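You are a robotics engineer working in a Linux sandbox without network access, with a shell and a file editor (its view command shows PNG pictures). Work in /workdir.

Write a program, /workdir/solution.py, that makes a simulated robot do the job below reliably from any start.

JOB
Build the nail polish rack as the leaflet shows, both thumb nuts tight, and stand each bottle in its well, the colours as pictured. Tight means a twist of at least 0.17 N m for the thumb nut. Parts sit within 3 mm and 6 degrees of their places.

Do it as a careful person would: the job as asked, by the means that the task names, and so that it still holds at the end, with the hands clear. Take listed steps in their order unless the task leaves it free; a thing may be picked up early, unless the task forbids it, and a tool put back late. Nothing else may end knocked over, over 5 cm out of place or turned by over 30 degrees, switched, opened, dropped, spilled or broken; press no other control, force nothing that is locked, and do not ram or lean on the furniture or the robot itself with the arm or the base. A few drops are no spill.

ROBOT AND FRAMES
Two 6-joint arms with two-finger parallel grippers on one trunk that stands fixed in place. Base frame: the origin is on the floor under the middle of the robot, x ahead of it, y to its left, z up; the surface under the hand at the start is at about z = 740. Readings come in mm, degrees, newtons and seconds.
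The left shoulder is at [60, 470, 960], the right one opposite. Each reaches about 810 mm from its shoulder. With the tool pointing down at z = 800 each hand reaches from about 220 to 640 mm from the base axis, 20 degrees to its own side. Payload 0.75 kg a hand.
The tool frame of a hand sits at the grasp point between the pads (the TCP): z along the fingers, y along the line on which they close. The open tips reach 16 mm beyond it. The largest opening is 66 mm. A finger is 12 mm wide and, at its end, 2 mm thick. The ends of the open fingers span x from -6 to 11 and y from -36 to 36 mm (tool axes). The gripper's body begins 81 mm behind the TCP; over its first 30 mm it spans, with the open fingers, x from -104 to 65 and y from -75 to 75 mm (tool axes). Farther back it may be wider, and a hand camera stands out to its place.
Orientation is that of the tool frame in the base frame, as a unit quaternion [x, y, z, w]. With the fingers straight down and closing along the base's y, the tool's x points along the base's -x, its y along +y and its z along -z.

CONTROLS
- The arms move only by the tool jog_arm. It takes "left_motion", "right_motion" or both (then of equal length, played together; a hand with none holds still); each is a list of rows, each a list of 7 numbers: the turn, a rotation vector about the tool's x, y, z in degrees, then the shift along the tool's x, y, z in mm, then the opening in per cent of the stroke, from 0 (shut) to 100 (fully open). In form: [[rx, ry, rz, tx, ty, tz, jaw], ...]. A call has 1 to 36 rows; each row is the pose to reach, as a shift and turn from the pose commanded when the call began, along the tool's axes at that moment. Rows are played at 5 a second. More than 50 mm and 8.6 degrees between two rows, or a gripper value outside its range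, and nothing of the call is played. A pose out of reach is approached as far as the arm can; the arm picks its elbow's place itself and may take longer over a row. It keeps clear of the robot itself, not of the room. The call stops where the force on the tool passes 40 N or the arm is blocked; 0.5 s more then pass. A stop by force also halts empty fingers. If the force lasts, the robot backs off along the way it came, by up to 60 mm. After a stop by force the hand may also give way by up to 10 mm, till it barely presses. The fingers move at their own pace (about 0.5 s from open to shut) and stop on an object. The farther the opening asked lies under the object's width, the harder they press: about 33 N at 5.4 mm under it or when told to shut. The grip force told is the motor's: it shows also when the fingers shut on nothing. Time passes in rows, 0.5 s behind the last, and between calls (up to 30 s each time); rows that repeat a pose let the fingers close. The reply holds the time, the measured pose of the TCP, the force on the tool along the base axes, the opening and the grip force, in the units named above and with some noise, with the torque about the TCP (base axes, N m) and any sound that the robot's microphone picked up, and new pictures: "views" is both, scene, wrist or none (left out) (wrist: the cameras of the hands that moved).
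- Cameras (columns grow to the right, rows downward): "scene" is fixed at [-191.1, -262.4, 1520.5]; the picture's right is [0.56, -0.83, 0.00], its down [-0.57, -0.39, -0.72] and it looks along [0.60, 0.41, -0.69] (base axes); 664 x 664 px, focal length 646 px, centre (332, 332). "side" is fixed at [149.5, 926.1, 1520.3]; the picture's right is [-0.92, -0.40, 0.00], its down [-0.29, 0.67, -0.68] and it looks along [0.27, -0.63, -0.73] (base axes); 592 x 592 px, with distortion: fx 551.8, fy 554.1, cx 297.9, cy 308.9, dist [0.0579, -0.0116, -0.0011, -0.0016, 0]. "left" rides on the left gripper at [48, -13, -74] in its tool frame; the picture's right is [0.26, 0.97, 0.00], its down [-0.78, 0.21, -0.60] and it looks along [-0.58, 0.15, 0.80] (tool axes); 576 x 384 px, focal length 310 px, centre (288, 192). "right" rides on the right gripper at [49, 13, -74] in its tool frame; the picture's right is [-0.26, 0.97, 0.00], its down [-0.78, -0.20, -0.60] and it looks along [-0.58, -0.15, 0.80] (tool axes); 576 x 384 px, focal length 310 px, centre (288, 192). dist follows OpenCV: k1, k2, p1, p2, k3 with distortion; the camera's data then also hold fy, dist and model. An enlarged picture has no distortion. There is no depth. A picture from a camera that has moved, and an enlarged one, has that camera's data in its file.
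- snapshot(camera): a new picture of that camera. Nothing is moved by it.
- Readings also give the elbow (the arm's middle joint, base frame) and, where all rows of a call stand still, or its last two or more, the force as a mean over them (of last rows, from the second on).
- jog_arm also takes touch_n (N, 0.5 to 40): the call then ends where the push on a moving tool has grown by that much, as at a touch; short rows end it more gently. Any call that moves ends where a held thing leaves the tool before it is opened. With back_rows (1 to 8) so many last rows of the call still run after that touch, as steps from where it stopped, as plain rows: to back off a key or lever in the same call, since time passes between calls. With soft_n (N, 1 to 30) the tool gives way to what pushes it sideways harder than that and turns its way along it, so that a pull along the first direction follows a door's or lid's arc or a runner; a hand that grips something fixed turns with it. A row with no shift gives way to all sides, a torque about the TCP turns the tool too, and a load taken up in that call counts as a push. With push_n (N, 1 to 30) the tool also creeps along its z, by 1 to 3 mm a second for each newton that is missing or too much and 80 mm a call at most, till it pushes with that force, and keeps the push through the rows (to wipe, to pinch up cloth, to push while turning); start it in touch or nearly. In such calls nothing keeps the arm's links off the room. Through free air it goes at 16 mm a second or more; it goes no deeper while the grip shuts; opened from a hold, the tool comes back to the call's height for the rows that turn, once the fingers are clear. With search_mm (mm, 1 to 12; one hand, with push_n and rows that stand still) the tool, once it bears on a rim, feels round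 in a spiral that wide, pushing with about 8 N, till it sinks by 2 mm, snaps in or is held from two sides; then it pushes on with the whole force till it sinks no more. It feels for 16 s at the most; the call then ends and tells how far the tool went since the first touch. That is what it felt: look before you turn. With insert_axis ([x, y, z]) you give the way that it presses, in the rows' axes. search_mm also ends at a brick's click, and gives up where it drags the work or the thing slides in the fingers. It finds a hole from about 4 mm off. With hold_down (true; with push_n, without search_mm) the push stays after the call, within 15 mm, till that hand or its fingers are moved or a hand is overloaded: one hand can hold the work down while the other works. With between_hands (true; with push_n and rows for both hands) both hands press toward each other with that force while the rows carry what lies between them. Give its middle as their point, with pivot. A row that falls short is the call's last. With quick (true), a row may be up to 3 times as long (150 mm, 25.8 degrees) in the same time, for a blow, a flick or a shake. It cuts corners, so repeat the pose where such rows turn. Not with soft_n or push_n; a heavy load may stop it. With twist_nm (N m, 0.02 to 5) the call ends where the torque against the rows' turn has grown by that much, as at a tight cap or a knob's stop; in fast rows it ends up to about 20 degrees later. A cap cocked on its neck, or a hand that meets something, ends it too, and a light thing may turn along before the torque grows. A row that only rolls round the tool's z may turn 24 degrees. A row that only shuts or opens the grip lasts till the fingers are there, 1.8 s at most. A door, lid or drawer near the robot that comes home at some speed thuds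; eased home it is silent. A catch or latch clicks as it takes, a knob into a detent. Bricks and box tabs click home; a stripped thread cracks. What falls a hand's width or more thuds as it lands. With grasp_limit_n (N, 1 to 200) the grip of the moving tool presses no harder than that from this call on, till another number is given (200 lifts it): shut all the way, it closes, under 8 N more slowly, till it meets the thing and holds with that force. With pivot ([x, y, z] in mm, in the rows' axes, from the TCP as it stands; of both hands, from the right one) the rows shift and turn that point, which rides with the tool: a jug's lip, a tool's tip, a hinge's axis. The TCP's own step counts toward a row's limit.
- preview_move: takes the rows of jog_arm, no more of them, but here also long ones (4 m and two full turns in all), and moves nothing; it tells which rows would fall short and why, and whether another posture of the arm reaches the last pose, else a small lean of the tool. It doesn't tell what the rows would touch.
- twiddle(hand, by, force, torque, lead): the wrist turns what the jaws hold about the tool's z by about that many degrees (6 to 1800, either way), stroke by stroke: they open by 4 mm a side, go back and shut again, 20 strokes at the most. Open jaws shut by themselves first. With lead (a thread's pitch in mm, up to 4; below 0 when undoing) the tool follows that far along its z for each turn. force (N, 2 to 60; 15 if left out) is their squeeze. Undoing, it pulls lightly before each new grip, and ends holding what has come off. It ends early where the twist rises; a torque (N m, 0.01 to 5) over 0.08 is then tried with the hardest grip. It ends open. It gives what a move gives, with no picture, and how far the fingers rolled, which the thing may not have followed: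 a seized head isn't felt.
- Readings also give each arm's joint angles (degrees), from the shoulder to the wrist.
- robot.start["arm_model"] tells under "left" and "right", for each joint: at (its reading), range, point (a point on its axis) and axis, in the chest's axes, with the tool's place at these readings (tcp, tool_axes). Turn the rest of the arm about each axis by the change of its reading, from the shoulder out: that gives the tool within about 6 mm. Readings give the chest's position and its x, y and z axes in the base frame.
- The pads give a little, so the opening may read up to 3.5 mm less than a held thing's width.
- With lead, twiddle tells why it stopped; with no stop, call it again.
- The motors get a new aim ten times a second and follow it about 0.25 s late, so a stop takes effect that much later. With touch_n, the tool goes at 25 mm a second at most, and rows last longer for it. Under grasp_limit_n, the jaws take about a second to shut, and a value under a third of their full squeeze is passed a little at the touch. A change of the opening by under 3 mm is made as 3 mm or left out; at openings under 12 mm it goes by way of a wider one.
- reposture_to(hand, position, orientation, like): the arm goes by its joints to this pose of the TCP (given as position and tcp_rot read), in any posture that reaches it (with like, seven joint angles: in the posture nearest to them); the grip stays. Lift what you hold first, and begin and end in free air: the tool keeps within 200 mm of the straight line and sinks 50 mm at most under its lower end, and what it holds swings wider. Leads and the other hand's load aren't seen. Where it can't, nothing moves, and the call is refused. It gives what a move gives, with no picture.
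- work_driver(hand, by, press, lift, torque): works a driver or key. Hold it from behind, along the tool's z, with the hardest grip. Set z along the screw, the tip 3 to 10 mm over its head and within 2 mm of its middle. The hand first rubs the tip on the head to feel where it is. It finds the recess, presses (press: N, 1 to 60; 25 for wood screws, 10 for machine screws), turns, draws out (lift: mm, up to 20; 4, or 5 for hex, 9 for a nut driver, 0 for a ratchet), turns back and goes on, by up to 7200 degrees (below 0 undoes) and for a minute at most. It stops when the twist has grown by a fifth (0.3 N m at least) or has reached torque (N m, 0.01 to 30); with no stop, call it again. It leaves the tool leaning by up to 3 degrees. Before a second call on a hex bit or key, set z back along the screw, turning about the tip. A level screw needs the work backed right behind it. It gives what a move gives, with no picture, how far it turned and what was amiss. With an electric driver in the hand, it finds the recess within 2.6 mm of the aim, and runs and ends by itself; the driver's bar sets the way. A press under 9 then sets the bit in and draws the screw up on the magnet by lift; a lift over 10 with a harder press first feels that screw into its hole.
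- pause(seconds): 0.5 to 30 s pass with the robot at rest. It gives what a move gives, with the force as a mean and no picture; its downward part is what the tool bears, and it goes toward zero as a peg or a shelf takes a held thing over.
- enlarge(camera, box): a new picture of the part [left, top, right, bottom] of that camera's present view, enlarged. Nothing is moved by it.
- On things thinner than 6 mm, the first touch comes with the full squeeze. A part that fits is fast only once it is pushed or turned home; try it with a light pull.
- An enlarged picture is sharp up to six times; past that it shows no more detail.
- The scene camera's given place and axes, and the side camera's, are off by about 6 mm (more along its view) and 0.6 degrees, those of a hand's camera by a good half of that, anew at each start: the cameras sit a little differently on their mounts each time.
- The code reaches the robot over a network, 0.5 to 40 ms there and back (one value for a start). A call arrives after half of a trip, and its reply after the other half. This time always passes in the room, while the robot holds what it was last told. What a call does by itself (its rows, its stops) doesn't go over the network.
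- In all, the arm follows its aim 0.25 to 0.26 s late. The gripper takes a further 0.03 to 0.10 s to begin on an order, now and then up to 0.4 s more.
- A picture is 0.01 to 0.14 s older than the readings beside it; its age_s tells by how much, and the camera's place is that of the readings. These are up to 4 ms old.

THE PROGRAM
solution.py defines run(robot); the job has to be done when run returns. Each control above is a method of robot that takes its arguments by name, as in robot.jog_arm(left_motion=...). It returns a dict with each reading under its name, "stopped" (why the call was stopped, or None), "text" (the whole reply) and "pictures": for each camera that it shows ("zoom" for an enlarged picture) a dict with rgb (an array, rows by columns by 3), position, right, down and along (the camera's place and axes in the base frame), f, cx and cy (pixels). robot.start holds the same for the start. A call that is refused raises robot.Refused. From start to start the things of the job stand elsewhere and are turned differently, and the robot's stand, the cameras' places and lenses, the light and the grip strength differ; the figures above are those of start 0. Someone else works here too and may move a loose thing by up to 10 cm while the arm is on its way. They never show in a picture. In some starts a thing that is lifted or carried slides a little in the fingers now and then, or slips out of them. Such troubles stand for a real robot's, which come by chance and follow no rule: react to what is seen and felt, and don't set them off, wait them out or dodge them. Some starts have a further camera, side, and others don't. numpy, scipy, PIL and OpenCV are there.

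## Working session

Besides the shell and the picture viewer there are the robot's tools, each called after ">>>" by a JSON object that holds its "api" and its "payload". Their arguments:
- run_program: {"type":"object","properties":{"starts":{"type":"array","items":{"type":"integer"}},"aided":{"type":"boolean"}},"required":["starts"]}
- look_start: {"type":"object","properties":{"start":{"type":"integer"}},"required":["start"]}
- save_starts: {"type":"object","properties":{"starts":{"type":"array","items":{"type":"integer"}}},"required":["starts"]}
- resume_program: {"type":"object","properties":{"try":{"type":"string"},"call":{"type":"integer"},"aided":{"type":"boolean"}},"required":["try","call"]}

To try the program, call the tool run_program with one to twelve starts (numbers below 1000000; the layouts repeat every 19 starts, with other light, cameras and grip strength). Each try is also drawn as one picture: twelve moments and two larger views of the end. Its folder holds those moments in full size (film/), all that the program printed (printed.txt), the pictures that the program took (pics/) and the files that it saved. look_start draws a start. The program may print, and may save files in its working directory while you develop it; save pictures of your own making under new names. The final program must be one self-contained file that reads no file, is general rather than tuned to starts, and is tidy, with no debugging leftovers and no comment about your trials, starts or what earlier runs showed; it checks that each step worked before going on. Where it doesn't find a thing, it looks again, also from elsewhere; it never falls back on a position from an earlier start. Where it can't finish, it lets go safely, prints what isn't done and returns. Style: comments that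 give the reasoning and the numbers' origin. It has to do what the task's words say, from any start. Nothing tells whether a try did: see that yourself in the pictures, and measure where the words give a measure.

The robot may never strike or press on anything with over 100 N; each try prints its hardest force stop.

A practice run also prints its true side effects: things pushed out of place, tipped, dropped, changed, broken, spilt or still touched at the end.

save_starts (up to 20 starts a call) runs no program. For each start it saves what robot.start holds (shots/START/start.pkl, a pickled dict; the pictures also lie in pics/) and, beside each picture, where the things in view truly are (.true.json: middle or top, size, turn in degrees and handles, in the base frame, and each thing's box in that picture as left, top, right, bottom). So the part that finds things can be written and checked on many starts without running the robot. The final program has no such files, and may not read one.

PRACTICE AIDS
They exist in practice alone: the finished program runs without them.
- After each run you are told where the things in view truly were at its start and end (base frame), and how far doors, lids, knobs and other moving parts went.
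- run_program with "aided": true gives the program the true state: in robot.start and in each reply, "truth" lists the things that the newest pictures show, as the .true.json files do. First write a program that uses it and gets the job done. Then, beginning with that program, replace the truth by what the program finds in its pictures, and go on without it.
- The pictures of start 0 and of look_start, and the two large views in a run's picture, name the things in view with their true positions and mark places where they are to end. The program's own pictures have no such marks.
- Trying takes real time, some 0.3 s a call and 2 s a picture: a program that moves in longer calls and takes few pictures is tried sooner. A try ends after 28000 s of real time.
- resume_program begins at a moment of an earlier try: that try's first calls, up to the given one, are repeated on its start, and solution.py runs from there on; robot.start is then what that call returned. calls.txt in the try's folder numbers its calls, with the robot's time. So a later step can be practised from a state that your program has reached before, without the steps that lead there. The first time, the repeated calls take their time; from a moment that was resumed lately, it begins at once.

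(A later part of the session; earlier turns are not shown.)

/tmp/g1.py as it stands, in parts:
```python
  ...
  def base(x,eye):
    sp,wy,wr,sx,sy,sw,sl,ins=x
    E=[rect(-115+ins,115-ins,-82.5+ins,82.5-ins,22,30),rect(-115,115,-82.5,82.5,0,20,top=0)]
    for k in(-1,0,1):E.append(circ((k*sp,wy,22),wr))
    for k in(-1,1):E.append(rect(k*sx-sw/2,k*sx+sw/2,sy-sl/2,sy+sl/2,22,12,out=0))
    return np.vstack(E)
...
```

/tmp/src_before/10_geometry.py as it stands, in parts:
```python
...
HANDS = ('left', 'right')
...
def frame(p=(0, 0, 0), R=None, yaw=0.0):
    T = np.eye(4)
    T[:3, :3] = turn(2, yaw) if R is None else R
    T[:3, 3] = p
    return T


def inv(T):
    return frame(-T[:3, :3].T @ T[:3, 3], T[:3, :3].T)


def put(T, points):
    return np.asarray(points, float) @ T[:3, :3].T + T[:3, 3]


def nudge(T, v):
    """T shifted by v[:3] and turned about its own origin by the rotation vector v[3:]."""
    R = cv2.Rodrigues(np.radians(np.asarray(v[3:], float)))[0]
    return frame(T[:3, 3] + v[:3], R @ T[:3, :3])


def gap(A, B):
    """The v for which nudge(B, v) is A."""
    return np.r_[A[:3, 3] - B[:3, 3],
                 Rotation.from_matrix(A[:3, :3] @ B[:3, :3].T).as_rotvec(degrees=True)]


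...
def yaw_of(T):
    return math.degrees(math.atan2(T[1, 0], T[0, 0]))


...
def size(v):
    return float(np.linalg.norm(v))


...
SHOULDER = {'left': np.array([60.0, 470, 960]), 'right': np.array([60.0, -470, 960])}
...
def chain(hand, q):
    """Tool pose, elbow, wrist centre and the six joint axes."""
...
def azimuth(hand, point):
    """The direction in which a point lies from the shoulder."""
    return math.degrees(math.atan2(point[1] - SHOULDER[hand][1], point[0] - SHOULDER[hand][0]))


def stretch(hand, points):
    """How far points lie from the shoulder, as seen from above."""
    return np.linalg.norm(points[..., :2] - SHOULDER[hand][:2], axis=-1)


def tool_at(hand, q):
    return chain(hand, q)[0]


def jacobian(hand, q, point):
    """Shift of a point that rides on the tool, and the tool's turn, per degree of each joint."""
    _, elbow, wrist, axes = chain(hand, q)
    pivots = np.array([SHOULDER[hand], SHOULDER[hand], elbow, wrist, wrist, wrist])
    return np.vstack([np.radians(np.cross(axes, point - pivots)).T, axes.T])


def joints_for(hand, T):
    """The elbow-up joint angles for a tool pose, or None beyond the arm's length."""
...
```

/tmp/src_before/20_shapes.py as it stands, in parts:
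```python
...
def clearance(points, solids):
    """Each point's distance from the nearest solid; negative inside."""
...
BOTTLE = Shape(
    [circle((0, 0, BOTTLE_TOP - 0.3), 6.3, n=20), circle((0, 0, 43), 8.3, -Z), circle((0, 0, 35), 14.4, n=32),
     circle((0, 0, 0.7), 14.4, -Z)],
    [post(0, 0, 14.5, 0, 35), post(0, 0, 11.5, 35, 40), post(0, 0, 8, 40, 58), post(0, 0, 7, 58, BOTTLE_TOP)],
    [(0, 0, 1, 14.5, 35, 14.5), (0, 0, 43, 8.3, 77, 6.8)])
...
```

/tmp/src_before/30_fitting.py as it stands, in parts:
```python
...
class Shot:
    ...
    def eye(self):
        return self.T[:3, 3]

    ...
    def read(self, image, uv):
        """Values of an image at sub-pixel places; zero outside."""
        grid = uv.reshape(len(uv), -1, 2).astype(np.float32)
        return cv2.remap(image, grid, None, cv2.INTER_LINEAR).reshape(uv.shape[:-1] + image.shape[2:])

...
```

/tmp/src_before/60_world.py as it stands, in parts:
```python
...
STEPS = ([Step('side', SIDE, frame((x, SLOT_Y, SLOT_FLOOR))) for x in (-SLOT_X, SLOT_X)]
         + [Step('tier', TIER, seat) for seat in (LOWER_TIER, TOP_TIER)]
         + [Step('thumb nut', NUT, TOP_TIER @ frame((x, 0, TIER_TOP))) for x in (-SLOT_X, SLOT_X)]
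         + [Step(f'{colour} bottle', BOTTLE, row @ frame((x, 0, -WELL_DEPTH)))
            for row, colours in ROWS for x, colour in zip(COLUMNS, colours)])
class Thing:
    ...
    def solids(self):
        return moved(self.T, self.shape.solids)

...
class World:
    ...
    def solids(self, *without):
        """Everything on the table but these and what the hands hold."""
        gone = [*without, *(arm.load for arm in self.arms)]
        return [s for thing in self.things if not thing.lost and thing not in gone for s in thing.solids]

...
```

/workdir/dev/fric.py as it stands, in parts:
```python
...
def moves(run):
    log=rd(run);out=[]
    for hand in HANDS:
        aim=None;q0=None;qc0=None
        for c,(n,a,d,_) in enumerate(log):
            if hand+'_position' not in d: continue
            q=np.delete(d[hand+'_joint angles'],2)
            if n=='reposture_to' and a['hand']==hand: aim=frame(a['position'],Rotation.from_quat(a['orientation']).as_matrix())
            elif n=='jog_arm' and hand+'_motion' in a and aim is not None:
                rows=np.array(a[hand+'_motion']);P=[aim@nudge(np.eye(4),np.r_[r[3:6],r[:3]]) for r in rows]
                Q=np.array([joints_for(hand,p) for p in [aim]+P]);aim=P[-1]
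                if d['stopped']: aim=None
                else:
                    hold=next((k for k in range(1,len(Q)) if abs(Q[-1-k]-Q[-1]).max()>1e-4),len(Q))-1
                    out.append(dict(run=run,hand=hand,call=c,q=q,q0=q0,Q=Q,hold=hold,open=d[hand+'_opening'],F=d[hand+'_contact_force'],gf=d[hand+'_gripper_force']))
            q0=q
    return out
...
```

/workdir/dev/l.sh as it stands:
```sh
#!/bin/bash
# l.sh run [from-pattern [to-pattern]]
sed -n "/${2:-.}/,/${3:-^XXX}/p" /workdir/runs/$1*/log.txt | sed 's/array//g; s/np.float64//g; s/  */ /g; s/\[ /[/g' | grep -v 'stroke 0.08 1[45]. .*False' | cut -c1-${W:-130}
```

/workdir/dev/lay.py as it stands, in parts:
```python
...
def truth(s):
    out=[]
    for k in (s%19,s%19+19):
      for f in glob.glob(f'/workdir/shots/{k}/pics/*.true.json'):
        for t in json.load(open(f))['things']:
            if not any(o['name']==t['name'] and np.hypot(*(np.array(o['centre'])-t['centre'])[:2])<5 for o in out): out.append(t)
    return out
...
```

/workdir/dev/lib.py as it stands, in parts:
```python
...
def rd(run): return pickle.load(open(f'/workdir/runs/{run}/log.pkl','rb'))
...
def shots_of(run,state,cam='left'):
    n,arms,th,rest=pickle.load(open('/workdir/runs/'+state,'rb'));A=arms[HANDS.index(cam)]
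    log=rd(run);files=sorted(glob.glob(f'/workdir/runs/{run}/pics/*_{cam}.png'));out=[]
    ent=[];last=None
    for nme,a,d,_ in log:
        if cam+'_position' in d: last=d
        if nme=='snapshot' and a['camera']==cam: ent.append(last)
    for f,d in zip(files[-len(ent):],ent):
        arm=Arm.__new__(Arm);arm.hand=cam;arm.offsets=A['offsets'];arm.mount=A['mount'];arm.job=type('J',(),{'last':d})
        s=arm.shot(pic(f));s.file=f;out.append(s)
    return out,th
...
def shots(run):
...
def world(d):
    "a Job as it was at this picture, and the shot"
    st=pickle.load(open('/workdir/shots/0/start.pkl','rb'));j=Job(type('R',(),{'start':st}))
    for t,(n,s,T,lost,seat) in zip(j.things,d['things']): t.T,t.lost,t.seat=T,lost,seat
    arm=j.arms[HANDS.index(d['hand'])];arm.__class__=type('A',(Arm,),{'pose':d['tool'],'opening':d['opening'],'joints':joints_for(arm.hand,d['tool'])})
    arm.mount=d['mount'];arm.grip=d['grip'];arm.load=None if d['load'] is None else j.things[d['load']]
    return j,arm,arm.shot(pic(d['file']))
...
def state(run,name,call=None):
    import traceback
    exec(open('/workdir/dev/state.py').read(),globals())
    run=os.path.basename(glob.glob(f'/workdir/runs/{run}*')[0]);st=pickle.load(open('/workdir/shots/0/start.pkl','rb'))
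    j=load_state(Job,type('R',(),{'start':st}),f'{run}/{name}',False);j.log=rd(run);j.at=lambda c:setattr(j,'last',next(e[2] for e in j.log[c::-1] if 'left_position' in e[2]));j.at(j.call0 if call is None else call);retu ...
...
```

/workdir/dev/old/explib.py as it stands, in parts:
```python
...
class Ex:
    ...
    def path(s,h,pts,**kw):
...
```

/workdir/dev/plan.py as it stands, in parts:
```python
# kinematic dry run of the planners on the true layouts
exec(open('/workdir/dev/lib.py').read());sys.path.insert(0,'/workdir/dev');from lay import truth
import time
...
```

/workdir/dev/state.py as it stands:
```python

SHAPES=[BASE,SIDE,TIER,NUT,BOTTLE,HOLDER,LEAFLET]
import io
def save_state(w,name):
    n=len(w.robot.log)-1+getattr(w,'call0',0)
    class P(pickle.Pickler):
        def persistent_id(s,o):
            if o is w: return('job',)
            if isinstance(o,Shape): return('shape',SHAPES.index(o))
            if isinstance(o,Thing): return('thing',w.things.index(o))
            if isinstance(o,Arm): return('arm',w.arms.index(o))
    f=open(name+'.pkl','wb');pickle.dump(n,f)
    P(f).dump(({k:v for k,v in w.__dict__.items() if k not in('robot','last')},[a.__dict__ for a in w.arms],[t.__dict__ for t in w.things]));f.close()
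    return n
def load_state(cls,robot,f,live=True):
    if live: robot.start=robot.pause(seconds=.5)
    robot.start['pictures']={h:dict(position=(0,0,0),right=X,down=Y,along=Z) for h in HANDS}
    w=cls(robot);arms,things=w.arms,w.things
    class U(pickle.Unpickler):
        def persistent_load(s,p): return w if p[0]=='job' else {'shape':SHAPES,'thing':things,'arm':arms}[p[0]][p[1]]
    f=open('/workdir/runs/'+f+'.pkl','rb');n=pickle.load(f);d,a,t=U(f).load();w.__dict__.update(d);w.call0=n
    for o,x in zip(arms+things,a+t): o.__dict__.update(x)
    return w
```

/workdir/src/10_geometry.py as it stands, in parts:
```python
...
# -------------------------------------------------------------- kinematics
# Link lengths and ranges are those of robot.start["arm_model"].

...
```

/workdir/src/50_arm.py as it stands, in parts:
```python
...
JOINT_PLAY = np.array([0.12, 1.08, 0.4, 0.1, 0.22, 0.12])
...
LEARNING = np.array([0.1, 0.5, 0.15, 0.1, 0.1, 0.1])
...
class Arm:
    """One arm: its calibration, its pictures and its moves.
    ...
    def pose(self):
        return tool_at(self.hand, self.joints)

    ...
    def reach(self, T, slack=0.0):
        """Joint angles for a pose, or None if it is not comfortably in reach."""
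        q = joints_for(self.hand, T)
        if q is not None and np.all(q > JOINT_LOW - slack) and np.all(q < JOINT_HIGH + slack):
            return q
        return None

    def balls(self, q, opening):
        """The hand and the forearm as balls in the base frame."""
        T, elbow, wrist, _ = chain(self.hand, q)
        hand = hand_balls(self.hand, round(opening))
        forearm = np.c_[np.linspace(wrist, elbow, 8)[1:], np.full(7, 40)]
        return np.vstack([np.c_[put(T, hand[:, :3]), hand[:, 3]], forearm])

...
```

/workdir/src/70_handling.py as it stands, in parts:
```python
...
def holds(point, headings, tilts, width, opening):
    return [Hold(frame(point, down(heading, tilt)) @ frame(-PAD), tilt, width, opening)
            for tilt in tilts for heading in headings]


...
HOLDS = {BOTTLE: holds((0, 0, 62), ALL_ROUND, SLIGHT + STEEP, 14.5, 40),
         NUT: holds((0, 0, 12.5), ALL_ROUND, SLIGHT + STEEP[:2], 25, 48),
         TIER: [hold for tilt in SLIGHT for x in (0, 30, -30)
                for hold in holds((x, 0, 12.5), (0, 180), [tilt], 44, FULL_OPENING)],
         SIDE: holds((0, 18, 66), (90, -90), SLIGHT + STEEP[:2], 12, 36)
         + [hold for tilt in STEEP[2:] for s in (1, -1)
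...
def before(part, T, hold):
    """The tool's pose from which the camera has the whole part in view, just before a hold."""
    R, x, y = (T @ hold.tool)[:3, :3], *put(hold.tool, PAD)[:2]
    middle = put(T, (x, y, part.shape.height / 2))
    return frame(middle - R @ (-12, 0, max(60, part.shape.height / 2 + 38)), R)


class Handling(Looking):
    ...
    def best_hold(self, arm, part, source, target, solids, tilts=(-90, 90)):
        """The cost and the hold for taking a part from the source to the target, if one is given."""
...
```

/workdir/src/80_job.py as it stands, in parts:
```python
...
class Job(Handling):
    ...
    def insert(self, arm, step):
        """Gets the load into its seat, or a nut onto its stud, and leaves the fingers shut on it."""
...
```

View /tmp/m.png

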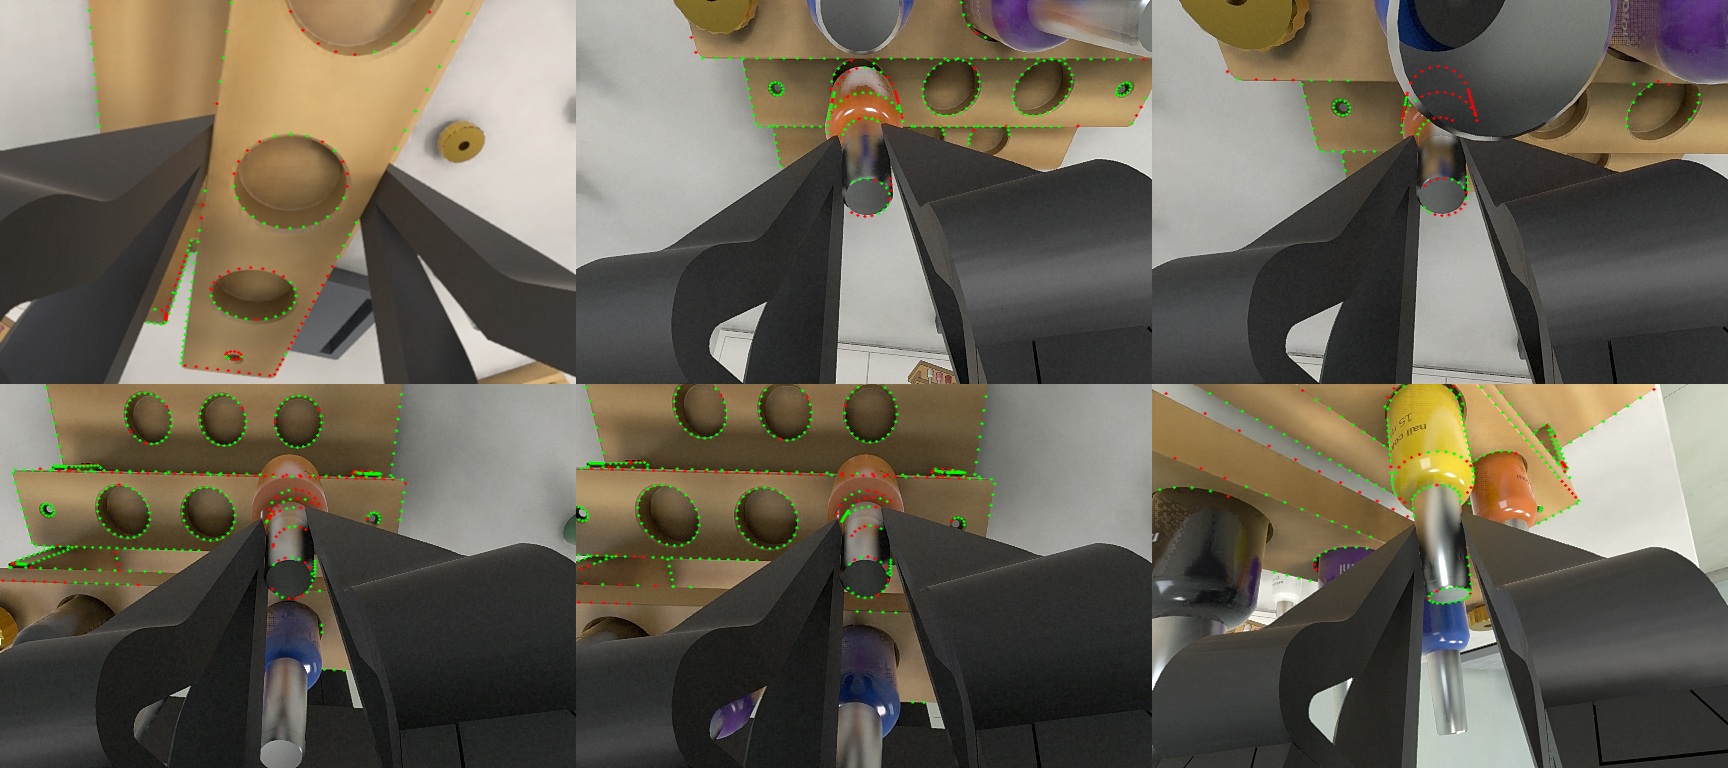

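```bash
cd /workdir; cat > /tmp/a.py <<'EOF'
exec(open('/workdir/dev/lib.py').read())
S=shots('031_start65');j,arm,sh=world(S[464]);q=arm.joints;print('q',q)
B=arm.balls(q,14);so=j.solids()
c=clearance(B[:,:3],so)-B[:,3]
for k in np.argsort(c)[:4]: print(round(c[k],1),put(inv(arm.pose),B[k,:3]),B[k,3],[t.name for t in j.things if not t.lost and t is not arm.load and clearance(B[k:k+1,:3],t.solids)[0]-B[k,3]<c[k]+.1])
def trace(run,st,h,a,b,c0):
    j=state(run,st);arm=j.arms[HANDS.index(h)];S=shots(run);d=S[c0];g=d['grip'];base=d['things'][0][2]
    j.at(c0);arm.offsets=arm.offsets+joints_for(h,d['tool'])-arm.joints
    seat=min((base@s.seat for s in STEPS),key=lambda T:size((T-d['tool']@g)[:3,3]*(1,1,.2)))
    for k in range(a,b):
        n,ar,r,_=j.log[k]
        if n=='snapshot': print(k,'snap');continue
        j.at(k);print(k,n[:4],len(ar.get(h+'_motion',[])),gap(arm.pose@g,seat)[:3],arm.joints,r[h+'_contact_force'])
trace('031_start65','s_10','right',450,466,464)
S=shots('031_start67');ks=[c for c in S if c>325];print(ks[:6])
trace('031_start67','s_5','left',ks[1]-1,ks[4]+1,ks[2])
EOF
python3 /tmp/a.py
```

```text
q [65.47 50.52 49.67 -2.03 50.88  4.22]
14.7 [-1.99 -8.69 14.5 ] 1.5550000000000002 ['tier']
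15.1 [ 0.93 -8.69 14.5 ] 1.5550000000000002 ['tier']
15.6 [ -5.5 -13.5  -4. ] 4.7 ['purple bottle']
15.7 [ 3.84 -8.69 14.5 ] 1.5550000000000002 ['tier']
450 jog_ 32 [-1.43 -1.95 35.44] [65.59 48.11 49.18 -2.07 53.41  4.91] [0.4, 1.2, 1.3]
451 snap
452 jog_ 6 [-0.48 -1.09 13.2 ] [65.65 49.38 51.1  -2.45 50.13  4.79] [1.1, 2.0, 1.8]
453 jog_ 2 [-0.6   2.56 18.06] [65.64 49.42 50.29 -1.98 50.32  4.69] [-2.3, -4.7, -0.7]
454 jog_ 3 [ 0.32  1.02 24.55] [65.74 48.01 51.95 -2.75 49.37  5.12] [4.0, 7.8, -0.7]
455 jog_ 4 [-0.85 -2.17 12.87] [65.72 49.04 51.84 -2.74 49.71  5.02] [-2.3, -6.3, -0.2]
456 jog_ 2 [ 0.4   2.58 19.15] [65.61 49.07 50.87 -2.14 49.72  4.69] [0.6, 2.4, -0.5]
457 jog_ 3 [ 1.57  1.08 22.7 ] [65.72 48.39 51.56 -2.97 49.5   5.09] [3.4, 8.1, -1.9]
458 jog_ 4 [-0.57  0.57 16.75] [65.71 48.89 51.57 -2.43 49.51  4.7 ] [0.9, 0.9, 2.2]
459 jog_ 2 [ 1.74  4.39 23.75] [65.54 49.04 50.18 -2.02 50.04  4.54] [-2.6, -5.2, -2.2]
460 jog_ 4 [ 0.66  1.21 19.  ] [65.72 49.03 50.89 -2.73 49.99  5.01] [2.1, 3.8, 0.1]
461 jog_ 3 [ 0.7   1.44 18.61] [65.74 49.03 51.01 -2.76 49.8   5.02] [0.8, 3.8, 0.8]
462 jog_ 3 [ 1.97  0.91 18.05] [65.59 49.06 51.06 -2.65 49.7   4.72] [1.3, 3.2, 0.7]
463 jog_ 7 [ 0.81 -0.29  8.62] [65.47 50.52 49.67 -2.03 50.88  4.22] [-4.1, -7.8, 1.3]
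464 snap
465 jog_ 5 [ 1.12  0.64 23.27] [65.32 50.41 46.97 -1.44 53.91  3.82] [0.6, 2.0, -2.8]
[328, 344, 357, 360, 373, 376]
343 jog_ 17 [ 2.07 -1.16 43.3 ] [62.48 31.69 70.36 -0.16 78.35 -1.45] [-1.3, 3.2, -0.9]
344 snap
345 jog_ 7 [ 2.37 -0.9  19.31] [62.61 32.29 74.06 -0.57 73.25 -1.45] [-0.5, 0.0, 0.8]
346 jog_ 3 [ 1.52 -0.56 16.92] [62.58 32.3  74.51 -0.35 72.8  -1.45] [2.3, -5.9, -1.3]
347 jog_ 2 [ 1.9  -1.65 23.43] [62.6  32.24 73.33 -0.36 74.16 -1.43] [-1.2, 1.8, -2.1]
348 jog_ 4 [ 1.74 -1.18 18.42] [62.59 32.25 74.3  -0.35 72.95 -1.45] [3.0, -5.9, -0.4]
349 jog_ 3 [ 1.64 -1.07 18.49] [62.6  32.22 74.34 -0.35 72.94 -1.45] [2.8, -5.6, 0.1]
350 jog_ 3 [ 1.56 -1.   18.57] [62.6  32.21 74.35 -0.35 72.96 -1.45] [2.4, -5.2, -1.1]
351 jog_ 3 [ 1.53 -0.85 18.55] [62.6  32.18 74.4  -0.35 72.93 -1.45] [2.5, -4.5, -1.3]
352 jog_ 3 [ 1.52 -0.74 18.71] [62.59 32.14 74.43 -0.35 72.93 -1.45] [1.6, -3.2, -0.9]
353 jog_ 3 [ 1.51 -0.82 18.79] [62.59 32.1  74.48 -0.34 72.86 -1.45] [3.4, -4.1, -1.2]
354 jog_ 3 [ 1.47 -0.76 18.87] [62.59 32.07 74.52 -0.34 72.83 -1.45] [2.7, -3.8, -1.5]
355 jog_ 3 [ 1.31 -0.7  19.04] [62.6  32.04 74.54 -0.33 72.85 -1.45] [2.4, -3.1, -1.0]
356 jog_ 7 [ 2.34 -0.08 10.53] [62.56 33.59 73.54 -0.56 73.64 -1.44] [-3.8, 5.6, 0.0]
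357 snap
358 jog_ 5 [ 5.25 -4.68 35.49] [62.58 32.47 70.56 -0.72 76.68 -1.42] [0.6, -0.3, -2.6]
359 jog_ 4 [ 2.02 -3.49 48.02] [62.57 30.14 72.09 -0.07 76.01 -1.44] [3.7, -7.0, -1.1]
360 snap
361 jog_ 8 [ 1.15 -2.85 19.4 ] [62.56 32.07 74.42  0.08 72.53 -1.83] [0.6, -1.6, 0.3]
362 jog_ 3 [ 2.12 -1.97 17.93] [62.5  32.08 74.7  -0.13 72.23 -1.64] [2.1, -3.1, -1.0]
363 jog_ 3 [ 2.18 -2.13 17.6 ] [62.51 32.06 74.81 -0.14 72.04 -1.52] [3.9, -5.9, -0.4]
364 jog_ 3 [ 2.08 -2.02 17.67] [62.51 32.03 74.85 -0.14 72.04 -1.52] [2.3, -5.7, -0.8]
365 jog_ 3 [ 1.96 -1.89 17.73] [62.52 31.99 74.9  -0.14 72.02 -1.52] [2.8, -4.8, -0.6]
366 jog_ 3 [ 1.92 -1.89 17.78] [62.52 31.96 74.94 -0.13 71.98 -1.52] [2.9, -5.4, -1.1]
367 jog_ 3 [ 1.79 -1.71 17.92] [62.52 31.9  75.02 -0.13 71.95 -1.52] [2.9, -3.6, -1.9]
368 jog_ 3 [ 1.79 -1.72 18.01] [62.52 31.89 75.02 -0.13 71.95 -1.52] [2.4, -4.2, -0.1]
369 jog_ 3 [ 1.75 -1.74 18.22] [62.52 31.85 75.04 -0.12 71.94 -1.52] [2.0, -3.5, -1.4]
370 jog_ 3 [ 1.75 -1.74 18.31] [62.52 31.84 75.04 -0.12 71.95 -1.52] [2.0, -4.4, -0.4]
371 jog_ 3 [ 1.15 -1.9  17.93] [62.51 31.87 75.06  0.08 71.94 -1.54] [-2.1, 2.0, 0.3]
372 jog_ 7 [ 2.19 -1.28 10.73] [62.51 33.34 73.95 -0.25 72.92 -1.56] [-1.4, 3.3, -0.3]
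373 snap
```

```bash
cd /workdir; cat > /tmp/a.py <<'EOF'
exec(open('/workdir/dev/lib.py').read())
rows=[]
for run in sorted(glob.glob('runs/031_*')):
    L=rd(os.path.basename(run));aim={h:None for h in HANDS};prev={h:None for h in HANDS};st=L[0][2]
    for k,(n,a,r,_) in enumerate(L):
        if n=='reposture_to': aim[a['hand']]=frame(a['position'],Rotation.from_quat(a['orientation']).as_matrix());prev[a['hand']]=None
        if n!='jog_arm': continue
        h='left' if 'left_motion' in a else 'right';m=a[h+'_motion']
        if r['stopped'] or aim[h] is None: aim[h]=None;prev[h]=None;continue
        old=aim[h];v=m[-1];aim[h]=old@nudge(np.eye(4),np.r_[v[3:6],v[:3]])
        arm=Arm.__new__(Arm);arm.hand=h;arm.offsets=np.zeros(6);arm.job=type('J',(),{'last':r});q=arm.joints;qa=joints_for(h,aim[h])
        if qa is None: prev[h]=None;continue
        p=prev[h];cur=dict(q=q,qa=qa,e=None)
        if p is not None:
            way=np.sign(q-p['q'])*(abs(q-p['q'])>.08);e=q-qa+way*JOINT_PLAY;e[way==0]=np.nan;cur['e']=e
            if p['e'] is not None and len(m)>1 and m[-1]==m[-2] and len(m)<9: rows.append(np.r_[size(gap(aim[h],old)[:3]),p['e'],e,q[2],len(m)])
        prev[h]=cur
R=np.array(rows);print(len(R))
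for lo,hi in((0,2),(2,4),(4,7),(7,12),(12,20),(20,40)):
    s=R[(R[:,0]>=lo)&(R[:,0]<hi)];out=[]
    for j in (0,2,3,4):
        a,b=s[:,1+j],s[:,7+j];ok=np.isfinite(a+b)&(abs(a)<1.5)&(abs(b)<1.5);a,b=a[ok],b[ok]
        out.append(f'q{j+1} n{ok.sum()} m{b.mean():.2f} sd{b.std():.2f} r{np.corrcoef(a,b)[0,1]:.2f}' if ok.sum()>5 else '-')
    print(lo,hi,*out,sep=' | ')
EOF
python3 /tmp/a.py
```

```text
1807
0 | 2 | q1 n23 m-0.03 sd0.30 r0.80 | q3 n76 m0.07 sd0.68 r0.80 | q4 n139 m-0.06 sd0.33 r0.50 | q5 n174 m0.04 sd0.43 r0.50
2 | 4 | q1 n10 m-0.07 sd0.18 r0.81 | q3 n16 m0.31 sd0.44 r0.52 | q4 n20 m0.09 sd0.26 r0.58 | q5 n31 m0.05 sd0.45 r0.45
4 | 7 | q1 n33 m-0.12 sd0.20 r0.89 | q3 n50 m0.29 sd0.62 r0.88 | q4 n42 m0.14 sd0.41 r0.84 | q5 n62 m0.15 sd0.49 r0.77
7 | 12 | q1 n46 m-0.20 sd0.21 r0.82 | q3 n118 m0.02 sd0.69 r0.82 | q4 n95 m0.06 sd0.42 r0.75 | q5 n139 m0.29 sd0.48 r0.66
12 | 20 | q1 n82 m-0.09 sd0.18 r0.67 | q3 n190 m0.18 sd0.52 r0.67 | q4 n136 m0.02 sd0.35 r0.67 | q5 n228 m0.17 sd0.47 r0.63
20 | 40 | q1 n82 m-0.06 sd0.21 r0.73 | q3 n137 m0.14 sd0.63 r0.74 | q4 n112 m0.06 sd0.35 r0.69 | q5 n154 m0.10 sd0.52 r0.66
```

```bash
cd /workdir; cat > dev/kf.py <<'EOF'
exec(open('/workdir/dev/lib.py').read())
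def load(pat):
  out=[]
  for run in sorted(glob.glob(pat)):
    L=rd(os.path.basename(run))
    for h in HANDS:
        aim=None;seq=[];arm=Arm.__new__(Arm);arm.hand=h;arm.offsets=np.zeros(6);q0=None
        for k,(n,a,r,_) in enumerate(L):
            if h+'_position' not in r: continue
            arm.job=type('J',(),{'last':r});q=arm.joints
            if n=='reposture_to' and a['hand']==h: aim=frame(a['position'],Rotation.from_quat(a['orientation']).as_matrix())
            if n=='jog_arm' and h+'_motion' in a and aim is not None:
                m=a[h+'_motion'];A=[aim@nudge(np.eye(4),np.r_[v[3:6],v[:3]]) for v in m];Q=[joints_for(h,T) for T in A]
                d=sum(size(gap(x,y)[:3]) for x,y in zip(A,[aim]+A))
                if r['stopped']: aim=None
                else:
                    aim=A[-1]
                    if all(x is not None for x in Q):
                        lever=stretch(h,chain(h,q)[2])/450
                        seq.append(dict(Q=np.array(Q),q0=q0,q=q,d=d,lever=lever,rest=len(m)>1 and m[-1]==m[-2],n=len(m),k=k,J=jacobian(h,q,tool_at(h,q)[:3,3])[:3],grip=r[h+'_gripper_force']>10,fz=r[h+'_contact_force'][2],roll=abs(m[-1][2])>40))
            q0=q
        out.append(seq)
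  return out
if not os.path.exists('/tmp/kf.pkl'): pickle.dump(load('runs/031_*'),open('/tmp/kf.pkl','wb'))
D=pickle.load(open('/tmp/kf.pkl','rb'))
def ev(gb,gp,Lc,two=None,ret=False):
    E=[];P=[]
    for seq in D:
        b=np.zeros(6);p=JOINT_PLAY.copy();pl=np.tile(JOINT_PLAY,(2,1))
        for s in seq:
            b*=math.exp(-s['d']/Lc);sag=np.array([0,1.35*s['lever'],.35,0,.08,0]);ex=np.array([0,.75*(s['lever']-1),0,0,0,0])
            x=s['q0'].copy();w=np.zeros(6)
            for qa in s['Q']:
                c=qa+sag+b;lo,hi=(c-p-ex,c+p+ex) if two is None else (c-pl[1]-ex,c+pl[0]+ex)
                w[x<lo]=1;w[x>hi]=-1;x=np.clip(x,lo,hi)
            e=s['q']-x
            contact=s['grip'] and s['n'] in(7,20) or abs(s['fz'])>7 or s['roll']
            if not s['rest'] or contact or s['d']<.01: continue
            mv=(w==0)&(abs(e)>.06);w[mv]=np.sign(e[mv]);e2=np.where(w>0,s['q']-lo,s['q']-hi)*(w!=0)
            if s['d']<30: E.append(np.r_[e,s['J']@e,s['d'],s['q'][2]])
            e2=np.clip(e2,-1,1)
            if two is None: b+=gb*e2;p=np.clip(p-gp*w*e2,.3*JOINT_PLAY,2.2*JOINT_PLAY)
            else: pl+=np.array([w<0,w>0])*two*np.clip(-w*e2,-.5,.5);pl=np.clip(pl,.3*JOINT_PLAY-.1,1.7*JOINT_PLAY+.2)
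        P.append(p)
    E=np.array(E)
    if ret: return E,np.array(P)
    return np.sqrt(np.minimum(E[:,:9]**2,np.r_[[.6]*6,[16]*3]).mean(0))
if __name__=='__main__':
    print('old',ev(0,0,1,LEARNING))
    for gb in (0,.3,.5,.7,.9):
        for gp in (.05,.2): print(gb,gp,ev(gb,gp,300))
    for Lc in (30,100,1000): print(Lc,ev(.6,.1,Lc))
    print(ev(.6,.1,300,ret=True)[1])
EOF
python3 dev/kf.py
```

```text
old [0.09 0.22 0.48 0.24 0.43 0.24 1.03 1.24 2.63]
0 0.05 [0.13 0.3  0.5  0.3  0.47 0.28 1.33 1.28 2.52]
0 0.2 [0.14 0.28 0.5  0.31 0.47 0.29 1.32 1.27 2.57]
0.3 0.05 [0.1  0.21 0.33 0.21 0.29 0.23 0.92 0.94 1.71]
0.3 0.2 [0.1  0.21 0.34 0.21 0.29 0.23 0.95 1.   1.81]
0.5 0.05 [0.09 0.19 0.32 0.21 0.28 0.22 0.86 0.87 1.6 ]
0.5 0.2 [0.1  0.19 0.32 0.21 0.28 0.23 0.91 0.97 1.71]
0.7 0.05 [0.09 0.19 0.31 0.21 0.28 0.23 0.85 0.86 1.55]
0.7 0.2 [0.1  0.19 0.32 0.21 0.29 0.23 0.92 0.95 1.67]
0.9 0.05 [0.1  0.19 0.32 0.22 0.3  0.23 0.88 0.87 1.57]
0.9 0.2 [0.1  0.2  0.33 0.22 0.3  0.23 0.96 0.98 1.71]
30 [0.11 0.24 0.37 0.24 0.33 0.25 1.04 1.02 1.94]
100 [0.1  0.2  0.33 0.22 0.29 0.23 0.93 0.93 1.76]
1000 [0.09 0.19 0.31 0.21 0.28 0.22 0.85 0.89 1.54]
[[0.14 1.06 0.32 0.05 0.09 0.16]
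 [0.14 1.22 0.49 0.14 0.33 0.11]
 [0.13 1.02 0.45 0.08 0.3  0.16]
 [0.1  1.18 0.46 0.13 0.27 0.23]
 [0.08 1.09 0.48 0.05 0.26 0.08]
 [0.09 1.   0.35 0.05 0.19 0.07]
 [0.06 1.01 0.42 0.09 0.24 0.19]
 [0.16 1.1  0.39 0.14 0.18 0.11]
 [0.1  1.13 0.33 0.13 0.18 0.14]
 [0.07 1.08 0.32 0.06 0.09 0.08]
 [0.14 1.19 0.2  0.1  0.11 0.13]
 [0.15 1.07 0.43 0.08 0.17 0.11]
 [0.14 0.53 0.16 0.03 0.07 0.06]
 [0.04 0.96 0.33 0.13 0.08 0.11]
 [0.08 1.13 0.37 0.04 0.2  0.04]
 [0.14 1.15 0.35 0.04 0.13 0.16]]
```

```bash
cd /workdir; cat > /tmp/a.py <<'EOF'
exec(open('/workdir/dev/kf.py').read().split("if __name__")[0])
E,_=ev(.6,.05,500,ret=True)
ok=(abs(E[:,:6])<1.2).all(1);np.set_printoptions(precision=2);print(ok.mean());print(np.corrcoef(E[ok,:6].T))
for lo,hi in((0,2),(2,5),(5,10),(10,30)):
  for a,b in((30,55),(55,70),(70,160)):
    s=E[(E[:,9]>=lo)&(E[:,9]<hi)&(E[:,10]>=a)&(E[:,10]<b)];print(lo,hi,a,b,len(s),1.48*np.median(abs(s[:,:9]),0))
EOF
python3 /tmp/a.py
```

```text
0.977979274611399
[[ 1.    0.07 -0.03 -0.5   0.05  0.56]
 [ 0.07  1.   -0.43 -0.03  0.24  0.08]
 [-0.03 -0.43  1.    0.   -0.75 -0.04]
 [-0.5  -0.03  0.    1.   -0.03 -0.69]
 [ 0.05  0.24 -0.75 -0.03  1.    0.07]
 [ 0.56  0.08 -0.04 -0.69  0.07  1.  ]]
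0 2 30 55 29 [0.02 0.02 0.18 0.08 0.1  0.06 0.4  0.52 0.9 ]
0 2 55 70 10 [0.01 0.01 0.13 0.23 0.12 0.03 0.58 0.58 0.63]
0 2 70 160 88 [0.02 0.04 0.05 0.11 0.08 0.06 0.46 0.32 0.41]
2 5 30 55 42 [0.09 0.03 0.13 0.1  0.15 0.18 0.74 0.54 0.47]
2 5 55 70 26 [0.03 0.05 0.25 0.08 0.28 0.1  0.52 0.65 1.5 ]
2 5 70 160 17 [0.11 0.05 0.07 0.14 0.14 0.15 0.31 0.58 1.33]
5 10 30 55 30 [0.05 0.05 0.3  0.11 0.28 0.18 0.63 0.78 2.46]
5 10 55 70 40 [0.04 0.05 0.24 0.09 0.2  0.05 0.74 0.78 1.29]
5 10 70 160 31 [0.02 0.06 0.25 0.16 0.23 0.06 0.75 0.9  1.59]
10 30 30 55 112 [0.06 0.12 0.51 0.19 0.41 0.18 1.   1.06 2.06]
10 30 55 70 96 [0.04 0.21 0.37 0.14 0.29 0.15 0.83 0.81 1.65]
10 30 70 160 251 [0.07 0.16 0.21 0.19 0.26 0.19 0.74 0.67 1.07]
```

```bash
cd /workdir; cat > /tmp/a.py <<'EOF'
exec(open('/workdir/dev/kf.py').read().split("if __name__")[0])
def kf(sp,sr,R,gp=.05,Lc=600):
    E=[]
    for n,seq in enumerate(D):
        h=HANDS[n%2];b=np.zeros(6);p=JOINT_PLAY.copy();P=np.eye(6)*.1
        for s in seq:
            a=math.exp(-s['d']/Lc);b*=a;Ji=np.linalg.inv(jacobian(h,s['q'],tool_at(h,s['q'])[:3,3]));P=a*a*P+(1-a*a)*Lc/2*(Ji*np.r_[[sp**2]*3,[sr**2]*3])@Ji.T
            sag=np.array([0,1.35*s['lever'],.35,0,.08,0]);ex=np.array([0,.75*(s['lever']-1),0,0,0,0])
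            x=s['q0'].copy();w=np.zeros(6)
            for qa in s['Q']:
                c=qa+sag+b;lo,hi=c-p-ex,c+p+ex;w[x<lo]=1;w[x>hi]=-1;x=np.clip(x,lo,hi)
            e=s['q']-x
            contact=s['grip'] and s['n'] in(7,20) or abs(s['fz'])>7 or s['roll']
            if not s['rest'] or contact or s['d']<.01: continue
            mv=(w==0)&(abs(e)>.06);w[mv]=np.sign(e[mv]);e2=np.clip(np.where(w>0,s['q']-lo,s['q']-hi)*(w!=0),-1.2,1.2)
            if s['d']<30: E.append(np.r_[e,s['J']@e,s['d']])
            K=P@np.linalg.inv(P+np.diag(np.where(w!=0,R**2,100)));b+=K@e2;P=P-K@P
            p=np.clip(p-gp*w*e2,.3*JOINT_PLAY,2.2*JOINT_PLAY)
    E=np.array(E);return np.sqrt(np.minimum(E[:,:9]**2,np.r_[[.6]*6,[16]*3]).mean(0)),1.48*np.median(abs(E[E[:,9]<8,6:9]),0)
E,_=ev(.6,.05,600,ret=True);print(ev(.6,.05,600),1.48*np.median(abs(E[E[:,9]<8,6:9]),0))
for sp,sr in((.15,.01),(.15,.03),(.25,.02)):
  for r in(.3,.6): print(sp,sr,r,*kf(sp,sr,r*np.array([.15,.5,.4,.25,.3,.3])))
EOF
python3 /tmp/a.py
```

```text
[0.09 0.18 0.31 0.21 0.28 0.22 0.83 0.85 1.51] [0.55 0.54 0.73]
0.15 0.01 0.3 [0.1  0.2  0.33 0.21 0.29 0.23 0.87 0.91 1.62] [0.5  0.61 0.71]
0.15 0.01 0.6 [0.1  0.21 0.33 0.2  0.29 0.23 0.88 0.93 1.7 ] [0.55 0.59 0.84]
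0.15 0.03 0.3 [0.1  0.2  0.33 0.22 0.3  0.24 0.87 0.9  1.58] [0.53 0.56 0.64]
0.15 0.03 0.6 [0.1  0.21 0.32 0.21 0.3  0.23 0.85 0.9  1.64] [0.51 0.56 0.78]
0.25 0.02 0.3 [0.1  0.2  0.33 0.21 0.3  0.24 0.88 0.9  1.57] [0.58 0.58 0.62]
0.25 0.02 0.6 [0.1  0.2  0.33 0.21 0.29 0.23 0.86 0.91 1.62] [0.5  0.59 0.76]
```

```bash
cd /workdir; cat > dev/st.py <<'EOF'
import glob,re,sys,collections
T=collections.defaultdict(list);G=collections.defaultdict(list)
for pat in sys.argv[1:]:
  for f in sorted(glob.glob(f'/workdir/runs/{pat}*/log.txt')):
    key=None
    for l in open(f):
        m=re.search(r'pick (\w+) (.*?) (-?\d+) \[',l)
        if m: key=(m[2].split()[-1],m[1][0],int(m[3]));n=0
        if l.startswith('entered'):
            if n==0: T[key].append(0)
            n+=1;T[key][-1]=n
for k in sorted(T): print(k,*T[k])
EOF
python3 dev/st.py 027 031; dev/l.sh 031_start75 '==== 8' | head -5; cat > /tmp/a.py <<'EOF'
exec(open('/workdir/dev/lib.py').read())
j=state('031_start75','s_8');p=j.parts[8];print(p.T[:3,3],j.leaflet.T[:2,3],yaw_of(j.leaflet.T),j.table[0][0][:2,3],[stretch(h,p.T[:3,3]) for h in HANDS])
for a in j.arms:
    print(a.hand,j.best_hold(a,p,p.T,None,j.solids(p))[0],j.best_hold(a,p,p.T,None,j.solids(p,j.leaflet))[0],j.best_hold(a,p,p.T,None,[])[0])
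print([(t.name,t.T[:2,3].round()) for t in j.loose])
EOF
python3 /tmp/a.py
```

```text
('bottle', 'l', -10) 1
('bottle', 'l', 0) 1 1 1 1 1 1 1 1 1 1 1 1 1 1 1 1 1 1 1 1 1
('bottle', 'l', 10) 3 1 1 1 1 1 1 1 1 1 1
('bottle', 'l', 20) 1 1 2
('bottle', 'l', 30) 1 1 1
('bottle', 'r', -30) 2
('bottle', 'r', 0) 1 1 1 1 1 1 1 1 1 2
('bottle', 'r', 10) 1 1 3 4 1 1
('bottle', 'r', 20) 2 6 1 2 2 1 1 1 2
('bottle', 'r', 30) 3 1 2 1 10 1 2 1
('nut', 'l', 0) 1 1 1 1 1 1 1 1 1 1 2 1 1 1 7 7 1 2 1 1
('nut', 'r', 0) 1 1
('side', 'l', 0) 1 1 1 1 1 1 1 1 1 1 3 2 1 1 1
('side', 'l', 10) 1 1 2 1 1 1
('side', 'l', 20) 1
('tier', 'l', 0) 1 1 1 6 1 1 1 1 1 1 1 1 1 1 1 1 1 1 1 1 1 3
[443c 852s] ==== 8 black bottle
852 s: the black bottle is out of reach
853 s: the black bottle is out of reach
853 s: the black bottle is out of reach
853 s: the black bottle is out of reach
[651.24 -12.41 739.82] [724.38  -4.3 ] -3.7499999999999996 [700.   -2.5] [np.float64(763.0774434241233), np.float64(747.6282181101396)]
left inf inf inf
right inf inf inf
[('black bottle', array([651., -12.])), ('orange bottle', array([ 493., -359.])), ('yellow bottle', array([ 293., -243.])), ('green bottle', array([ 485., -236.])), ('red bottle', array([655., -73.])), ('pink bottle', array([ 587., -291.])), ('white bottle', array([449., 294.]))]
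```

View /workdir/runs/031_start75/film.png

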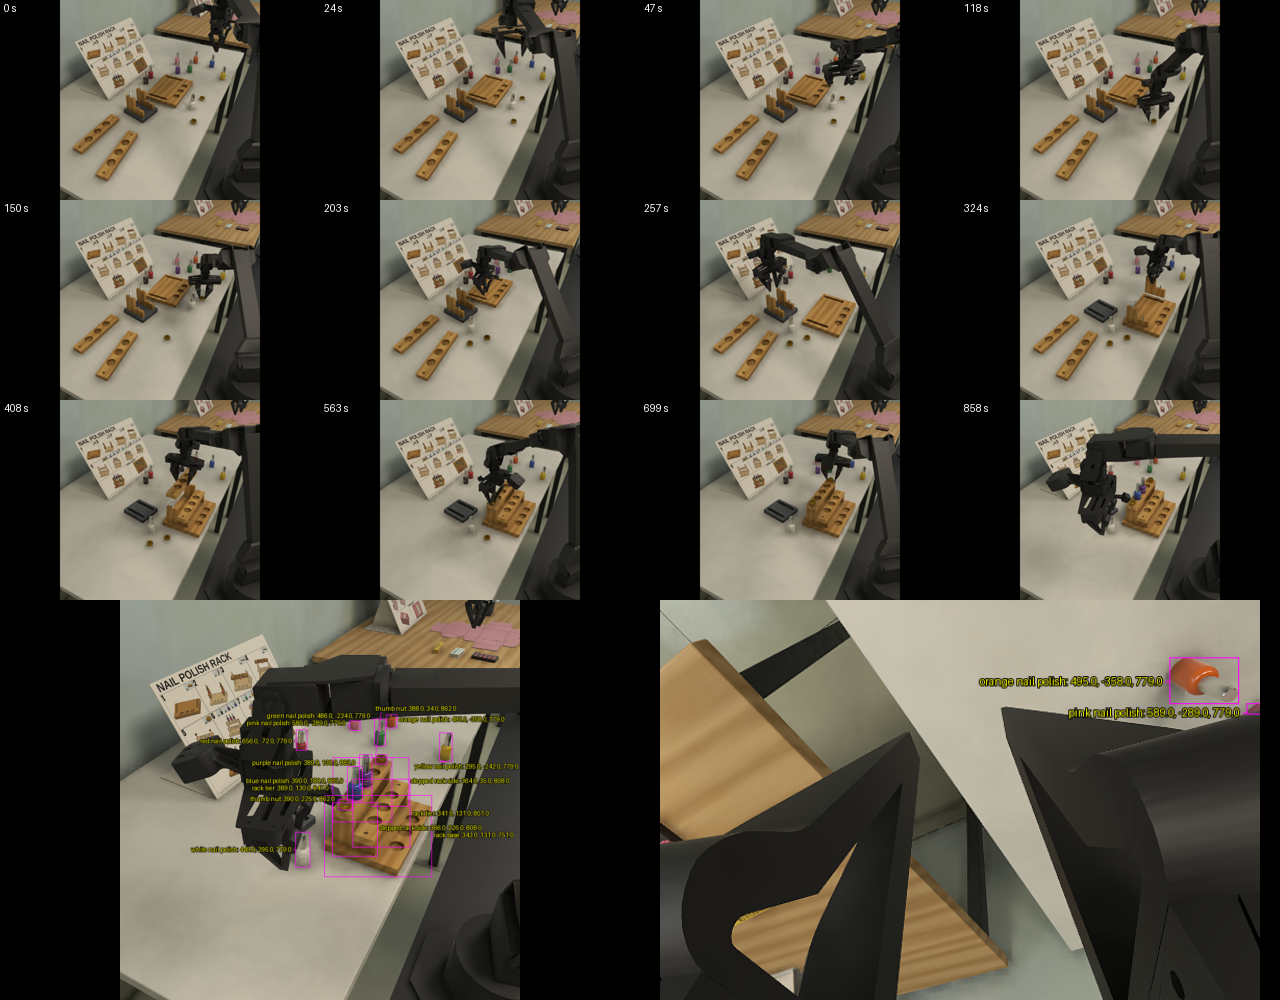

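```bash
cd /workdir; cat > /tmp/a.py <<'EOF'
exec(open('/workdir/dev/lib.py').read())
st=pickle.load(open('shots/0/start.pkl','rb'));print([(j['range']) for j in st['arm_model']['right']['joints']] if 'joints' in st['arm_model']['right'] else st['arm_model']['right'])
j=state('031_start75','s_8');a=j.right
for z in (62,68):
  for tilt in (38,42,46,50,54,57,60,63,66,70,74):
    best=None
    for r in range(600,830,2):
        T=frame(SHOULDER['right']*(1,1,0)+(r,0,740));h=holds((0,0,z),[0],[tilt],14,40)[0];q=joints_for('right',T@h.tool)
        ok=q is not None and a.reach(T@h.tool) is not None
        if not ok: break
        B=a.balls(q,40);k=np.argmin(B[:,2]-1.3*B[:,3]);best=(r,q[[1,2,4]],(B[k,2]-B[k,3]-740).round(),(B[k,2]-1.3*B[k,3]-740).round(1),put(inv(T@h.tool),B[k,:3]).round())
    print(z,tilt,best)
EOF
python3 /tmp/a.py; python3 - <<'EOF'
import sys;sys.path.insert(0,'/workdir/dev');from lay import truth
import numpy as np
for L in range(19):
    r=sorted([(round(min(np.hypot(t['centre'][0]-60,t['centre'][1]-s) for s in(470,-470))),t['name'][:5]) for t in truth(L) if 'base' not in t['name']])[::-1][:3];print(L,r,end=' ')
EOF
```

```text
{'at': [52.67, 20.56, 0.0, 73.7, 0.03, 86.51, 52.56], 'range': [[-175.0, 175.0], [-104.0, 70.0], [0.0, 0.0], [2.0, 178.0], [-175.0, 175.0], [-105.0, 126.0], [-175.0, 175.0]], 'point': [[60.0, -470.0, -48.1], [60.0, -470.0, 0.0], [60.0, -470.0, 0.0], [157.7, -341.9, 260.0], [278.6, -183.3, 245.1], [339.1, -104.0, 237.7], [338.2, -105.1, 132.9]], 'axis': [[0.0, 0.0, 1.0], [-0.7952, 0.6064, 0.0], [0.0, 0.0, 0.0], [-0.7952, 0.6064, 0.0], [0.6047, 0.793, -0.0744], [-0.7951, 0.6064, 0.0005], [-0.0086, -0.0105, -0.9999]], 'slides': [False, False, False, False, False, False, False], 'tcp': [337.5, -106.1, 37.9], 'tool_axes': [[-1.0, -0.001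, 0.0078], [-0.0011, 0.9999, -0.0105], [-0.0078, -0.0105, -0.9999]]}
62 38 (722, array([67.39, 33.25, 41.36]), np.float64(50.0), np.float64(49.9), array([  7., -22.,  15.]))
62 42 None
62 46 None
62 50 None
62 54 None
62 57 None
62 60 None
62 63 None
62 66 None
62 70 None
62 74 None
68 38 (724, array([67.89, 31.08, 43.03]), np.float64(56.0), np.float64(55.9), array([  7., -22.,  14.]))
68 42 None
68 46 None
68 50 None
68 54 None
68 57 None
68 60 None
68 63 None
68 66 None
68 70 None
68 74 None
0 [(676, 'black'), (632, 'purpl'), (617, 'green')] 1 [(603, 'yello'), (554, 'pink '), (548, 'red n')] 2 [(662, 'white'), (646, 'thumb'), (610, 'blue ')] 3 [(689, 'orang'), (681, 'black'), (659, 'yello')] 4 [(657, 'blue '), (574, 'rack '), (539, 'stepp')] 5 [(605, 'pink '), (506, 'blue '), (501, 'green')] 6 [(703, 'green'), (621, 'white'), (592, 'blue ')] 7 [(743, 'red n'), (664, 'white'), (653, 'yello')] 8 [(713, 'blue '), (679, 'purpl'), (631, 'orang')] 9 [(689, 'thumb'), (560, 'white'), (553, 'stepp')] 10 [(636, 'white'), (633, 'pink '), (593, 'purpl')] 11 [(658, 'blue '), (645, 'white'), (575, 'pink ')] 12 [(648, 'purpl'), (594, 'thumb'), (555, 'thumb')] 13 [(541, 'purpl'), (522, 'yello'), (510, 'pink ')] 14 [(650, 'stepp'), (626, 'black'), (616, 'stepp')] 15 [(682, 'thumb'), (642, 'blue '), (620, 'pink ')] 16 [(572, 'white'), (543, 'pink '), (507, 'green')] 17 [(642, 'pink '), (560, 'rack '), (559, 'thumb')] 18 [(748, 'black'), (717, 'red n'), (575, 'rack ')] 
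```

```bash
cd /workdir; cat > /tmp/a.py <<'EOF'
exec(open('/workdir/dev/lib.py').read())
j=state('031_start75','s_8');a=j.right
for z in (62,68):
  for tilt in (42,46,50,54,57,60,63,66,70,74):
    best=None;first=None
    for r in range(400,830,2):
        T=frame(SHOULDER['right']*(1,1,0)+(r,0,740));h=holds((0,0,z),[0],[tilt],14,40)[0];q=a.reach(T@h.tool)
        if q is None: continue
        first=first or r
        B=a.balls(q,40);k=np.argmin(B[:,2]-1.3*B[:,3]);best=(r,q[[1,2,4]],float((B[k,2]-B[k,3]-740).round()),put(inv(T@h.tool),B[k,:3]).round())
    print(z,tilt,first,best)
p=j.parts[8];print(azimuth('right',p.T[:3,3]))
for h in HOLDS[BOTTLE]:
    q=joints_for('right',p.T@h.tool)
    if q is not None and q[1]<70.5 and q[2]>25 and abs(q[5])<90: print(h.tilt,q,joints_for('right',before(p,p.T,h)))
EOF
python3 /tmp/a.py
```

```text
62 42 634 (732, array([67.78, 34.28, 35.95]), 50.0, array([  7., -22.,  14.]))
62 46 674 (740, array([67.75, 36.3 , 29.95]), 50.0, array([  7., -22.,  15.]))
62 50 708 (748, array([68.25, 37.4 , 24.35]), 50.0, array([  7., -22.,  14.]))
62 54 736 (752, array([67.71, 40.77, 17.52]), 51.0, array([  7., -22.,  15.]))
62 57 754 (756, array([68.06, 41.87, 13.08]), 53.0, array([ 52.,  13., -78.]))
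62 60 None None
62 63 None None
62 66 None None
62 70 None None
62 74 None None
68 42 630 (734, array([68.17, 32.31, 37.52]), 56.0, array([  7., -22.,  15.]))
68 46 670 (742, array([68.01, 34.6 , 31.39]), 56.0, array([  7., -22.,  15.]))
68 50 704 (748, array([67.57, 37.59, 24.84]), 56.0, array([  7., -22.,  15.]))
68 54 734 (754, array([67.74, 39.52, 18.74]), 57.0, array([  7., -22.,  14.]))
68 57 752 (758, array([68.02, 40.73, 14.25]), 59.0, array([ 52.,  13., -78.]))
68 60 None None
68 63 None None
68 66 None None
68 70 None None
68 74 None None
37.73784680196765
54 [ 39.95  66.89  42.5  -25.75  18.78  30.44] [ 41.17  51.41  72.82 -75.85   9.3   82.29]
54 [ 35.66  66.81  42.66  24.52  18.46 -28.92] [ 34.51  51.35  72.95  75.79   8.74 -81.83]
60 [ 40.16  65.58  48.97 -56.59  10.54  61.25] [  41.49   52.12   77.26 -131.39   13.29  137.97]
60 [ 35.46  65.5   49.11  55.46  10.03 -59.85] [  34.21   52.06   77.4   133.63   12.95 -139.81]
60 [ 31.09  70.46  38.81  62.09  28.28 -74.41] [  27.59   56.07   68.73   90.83   27.66 -108.55]
```

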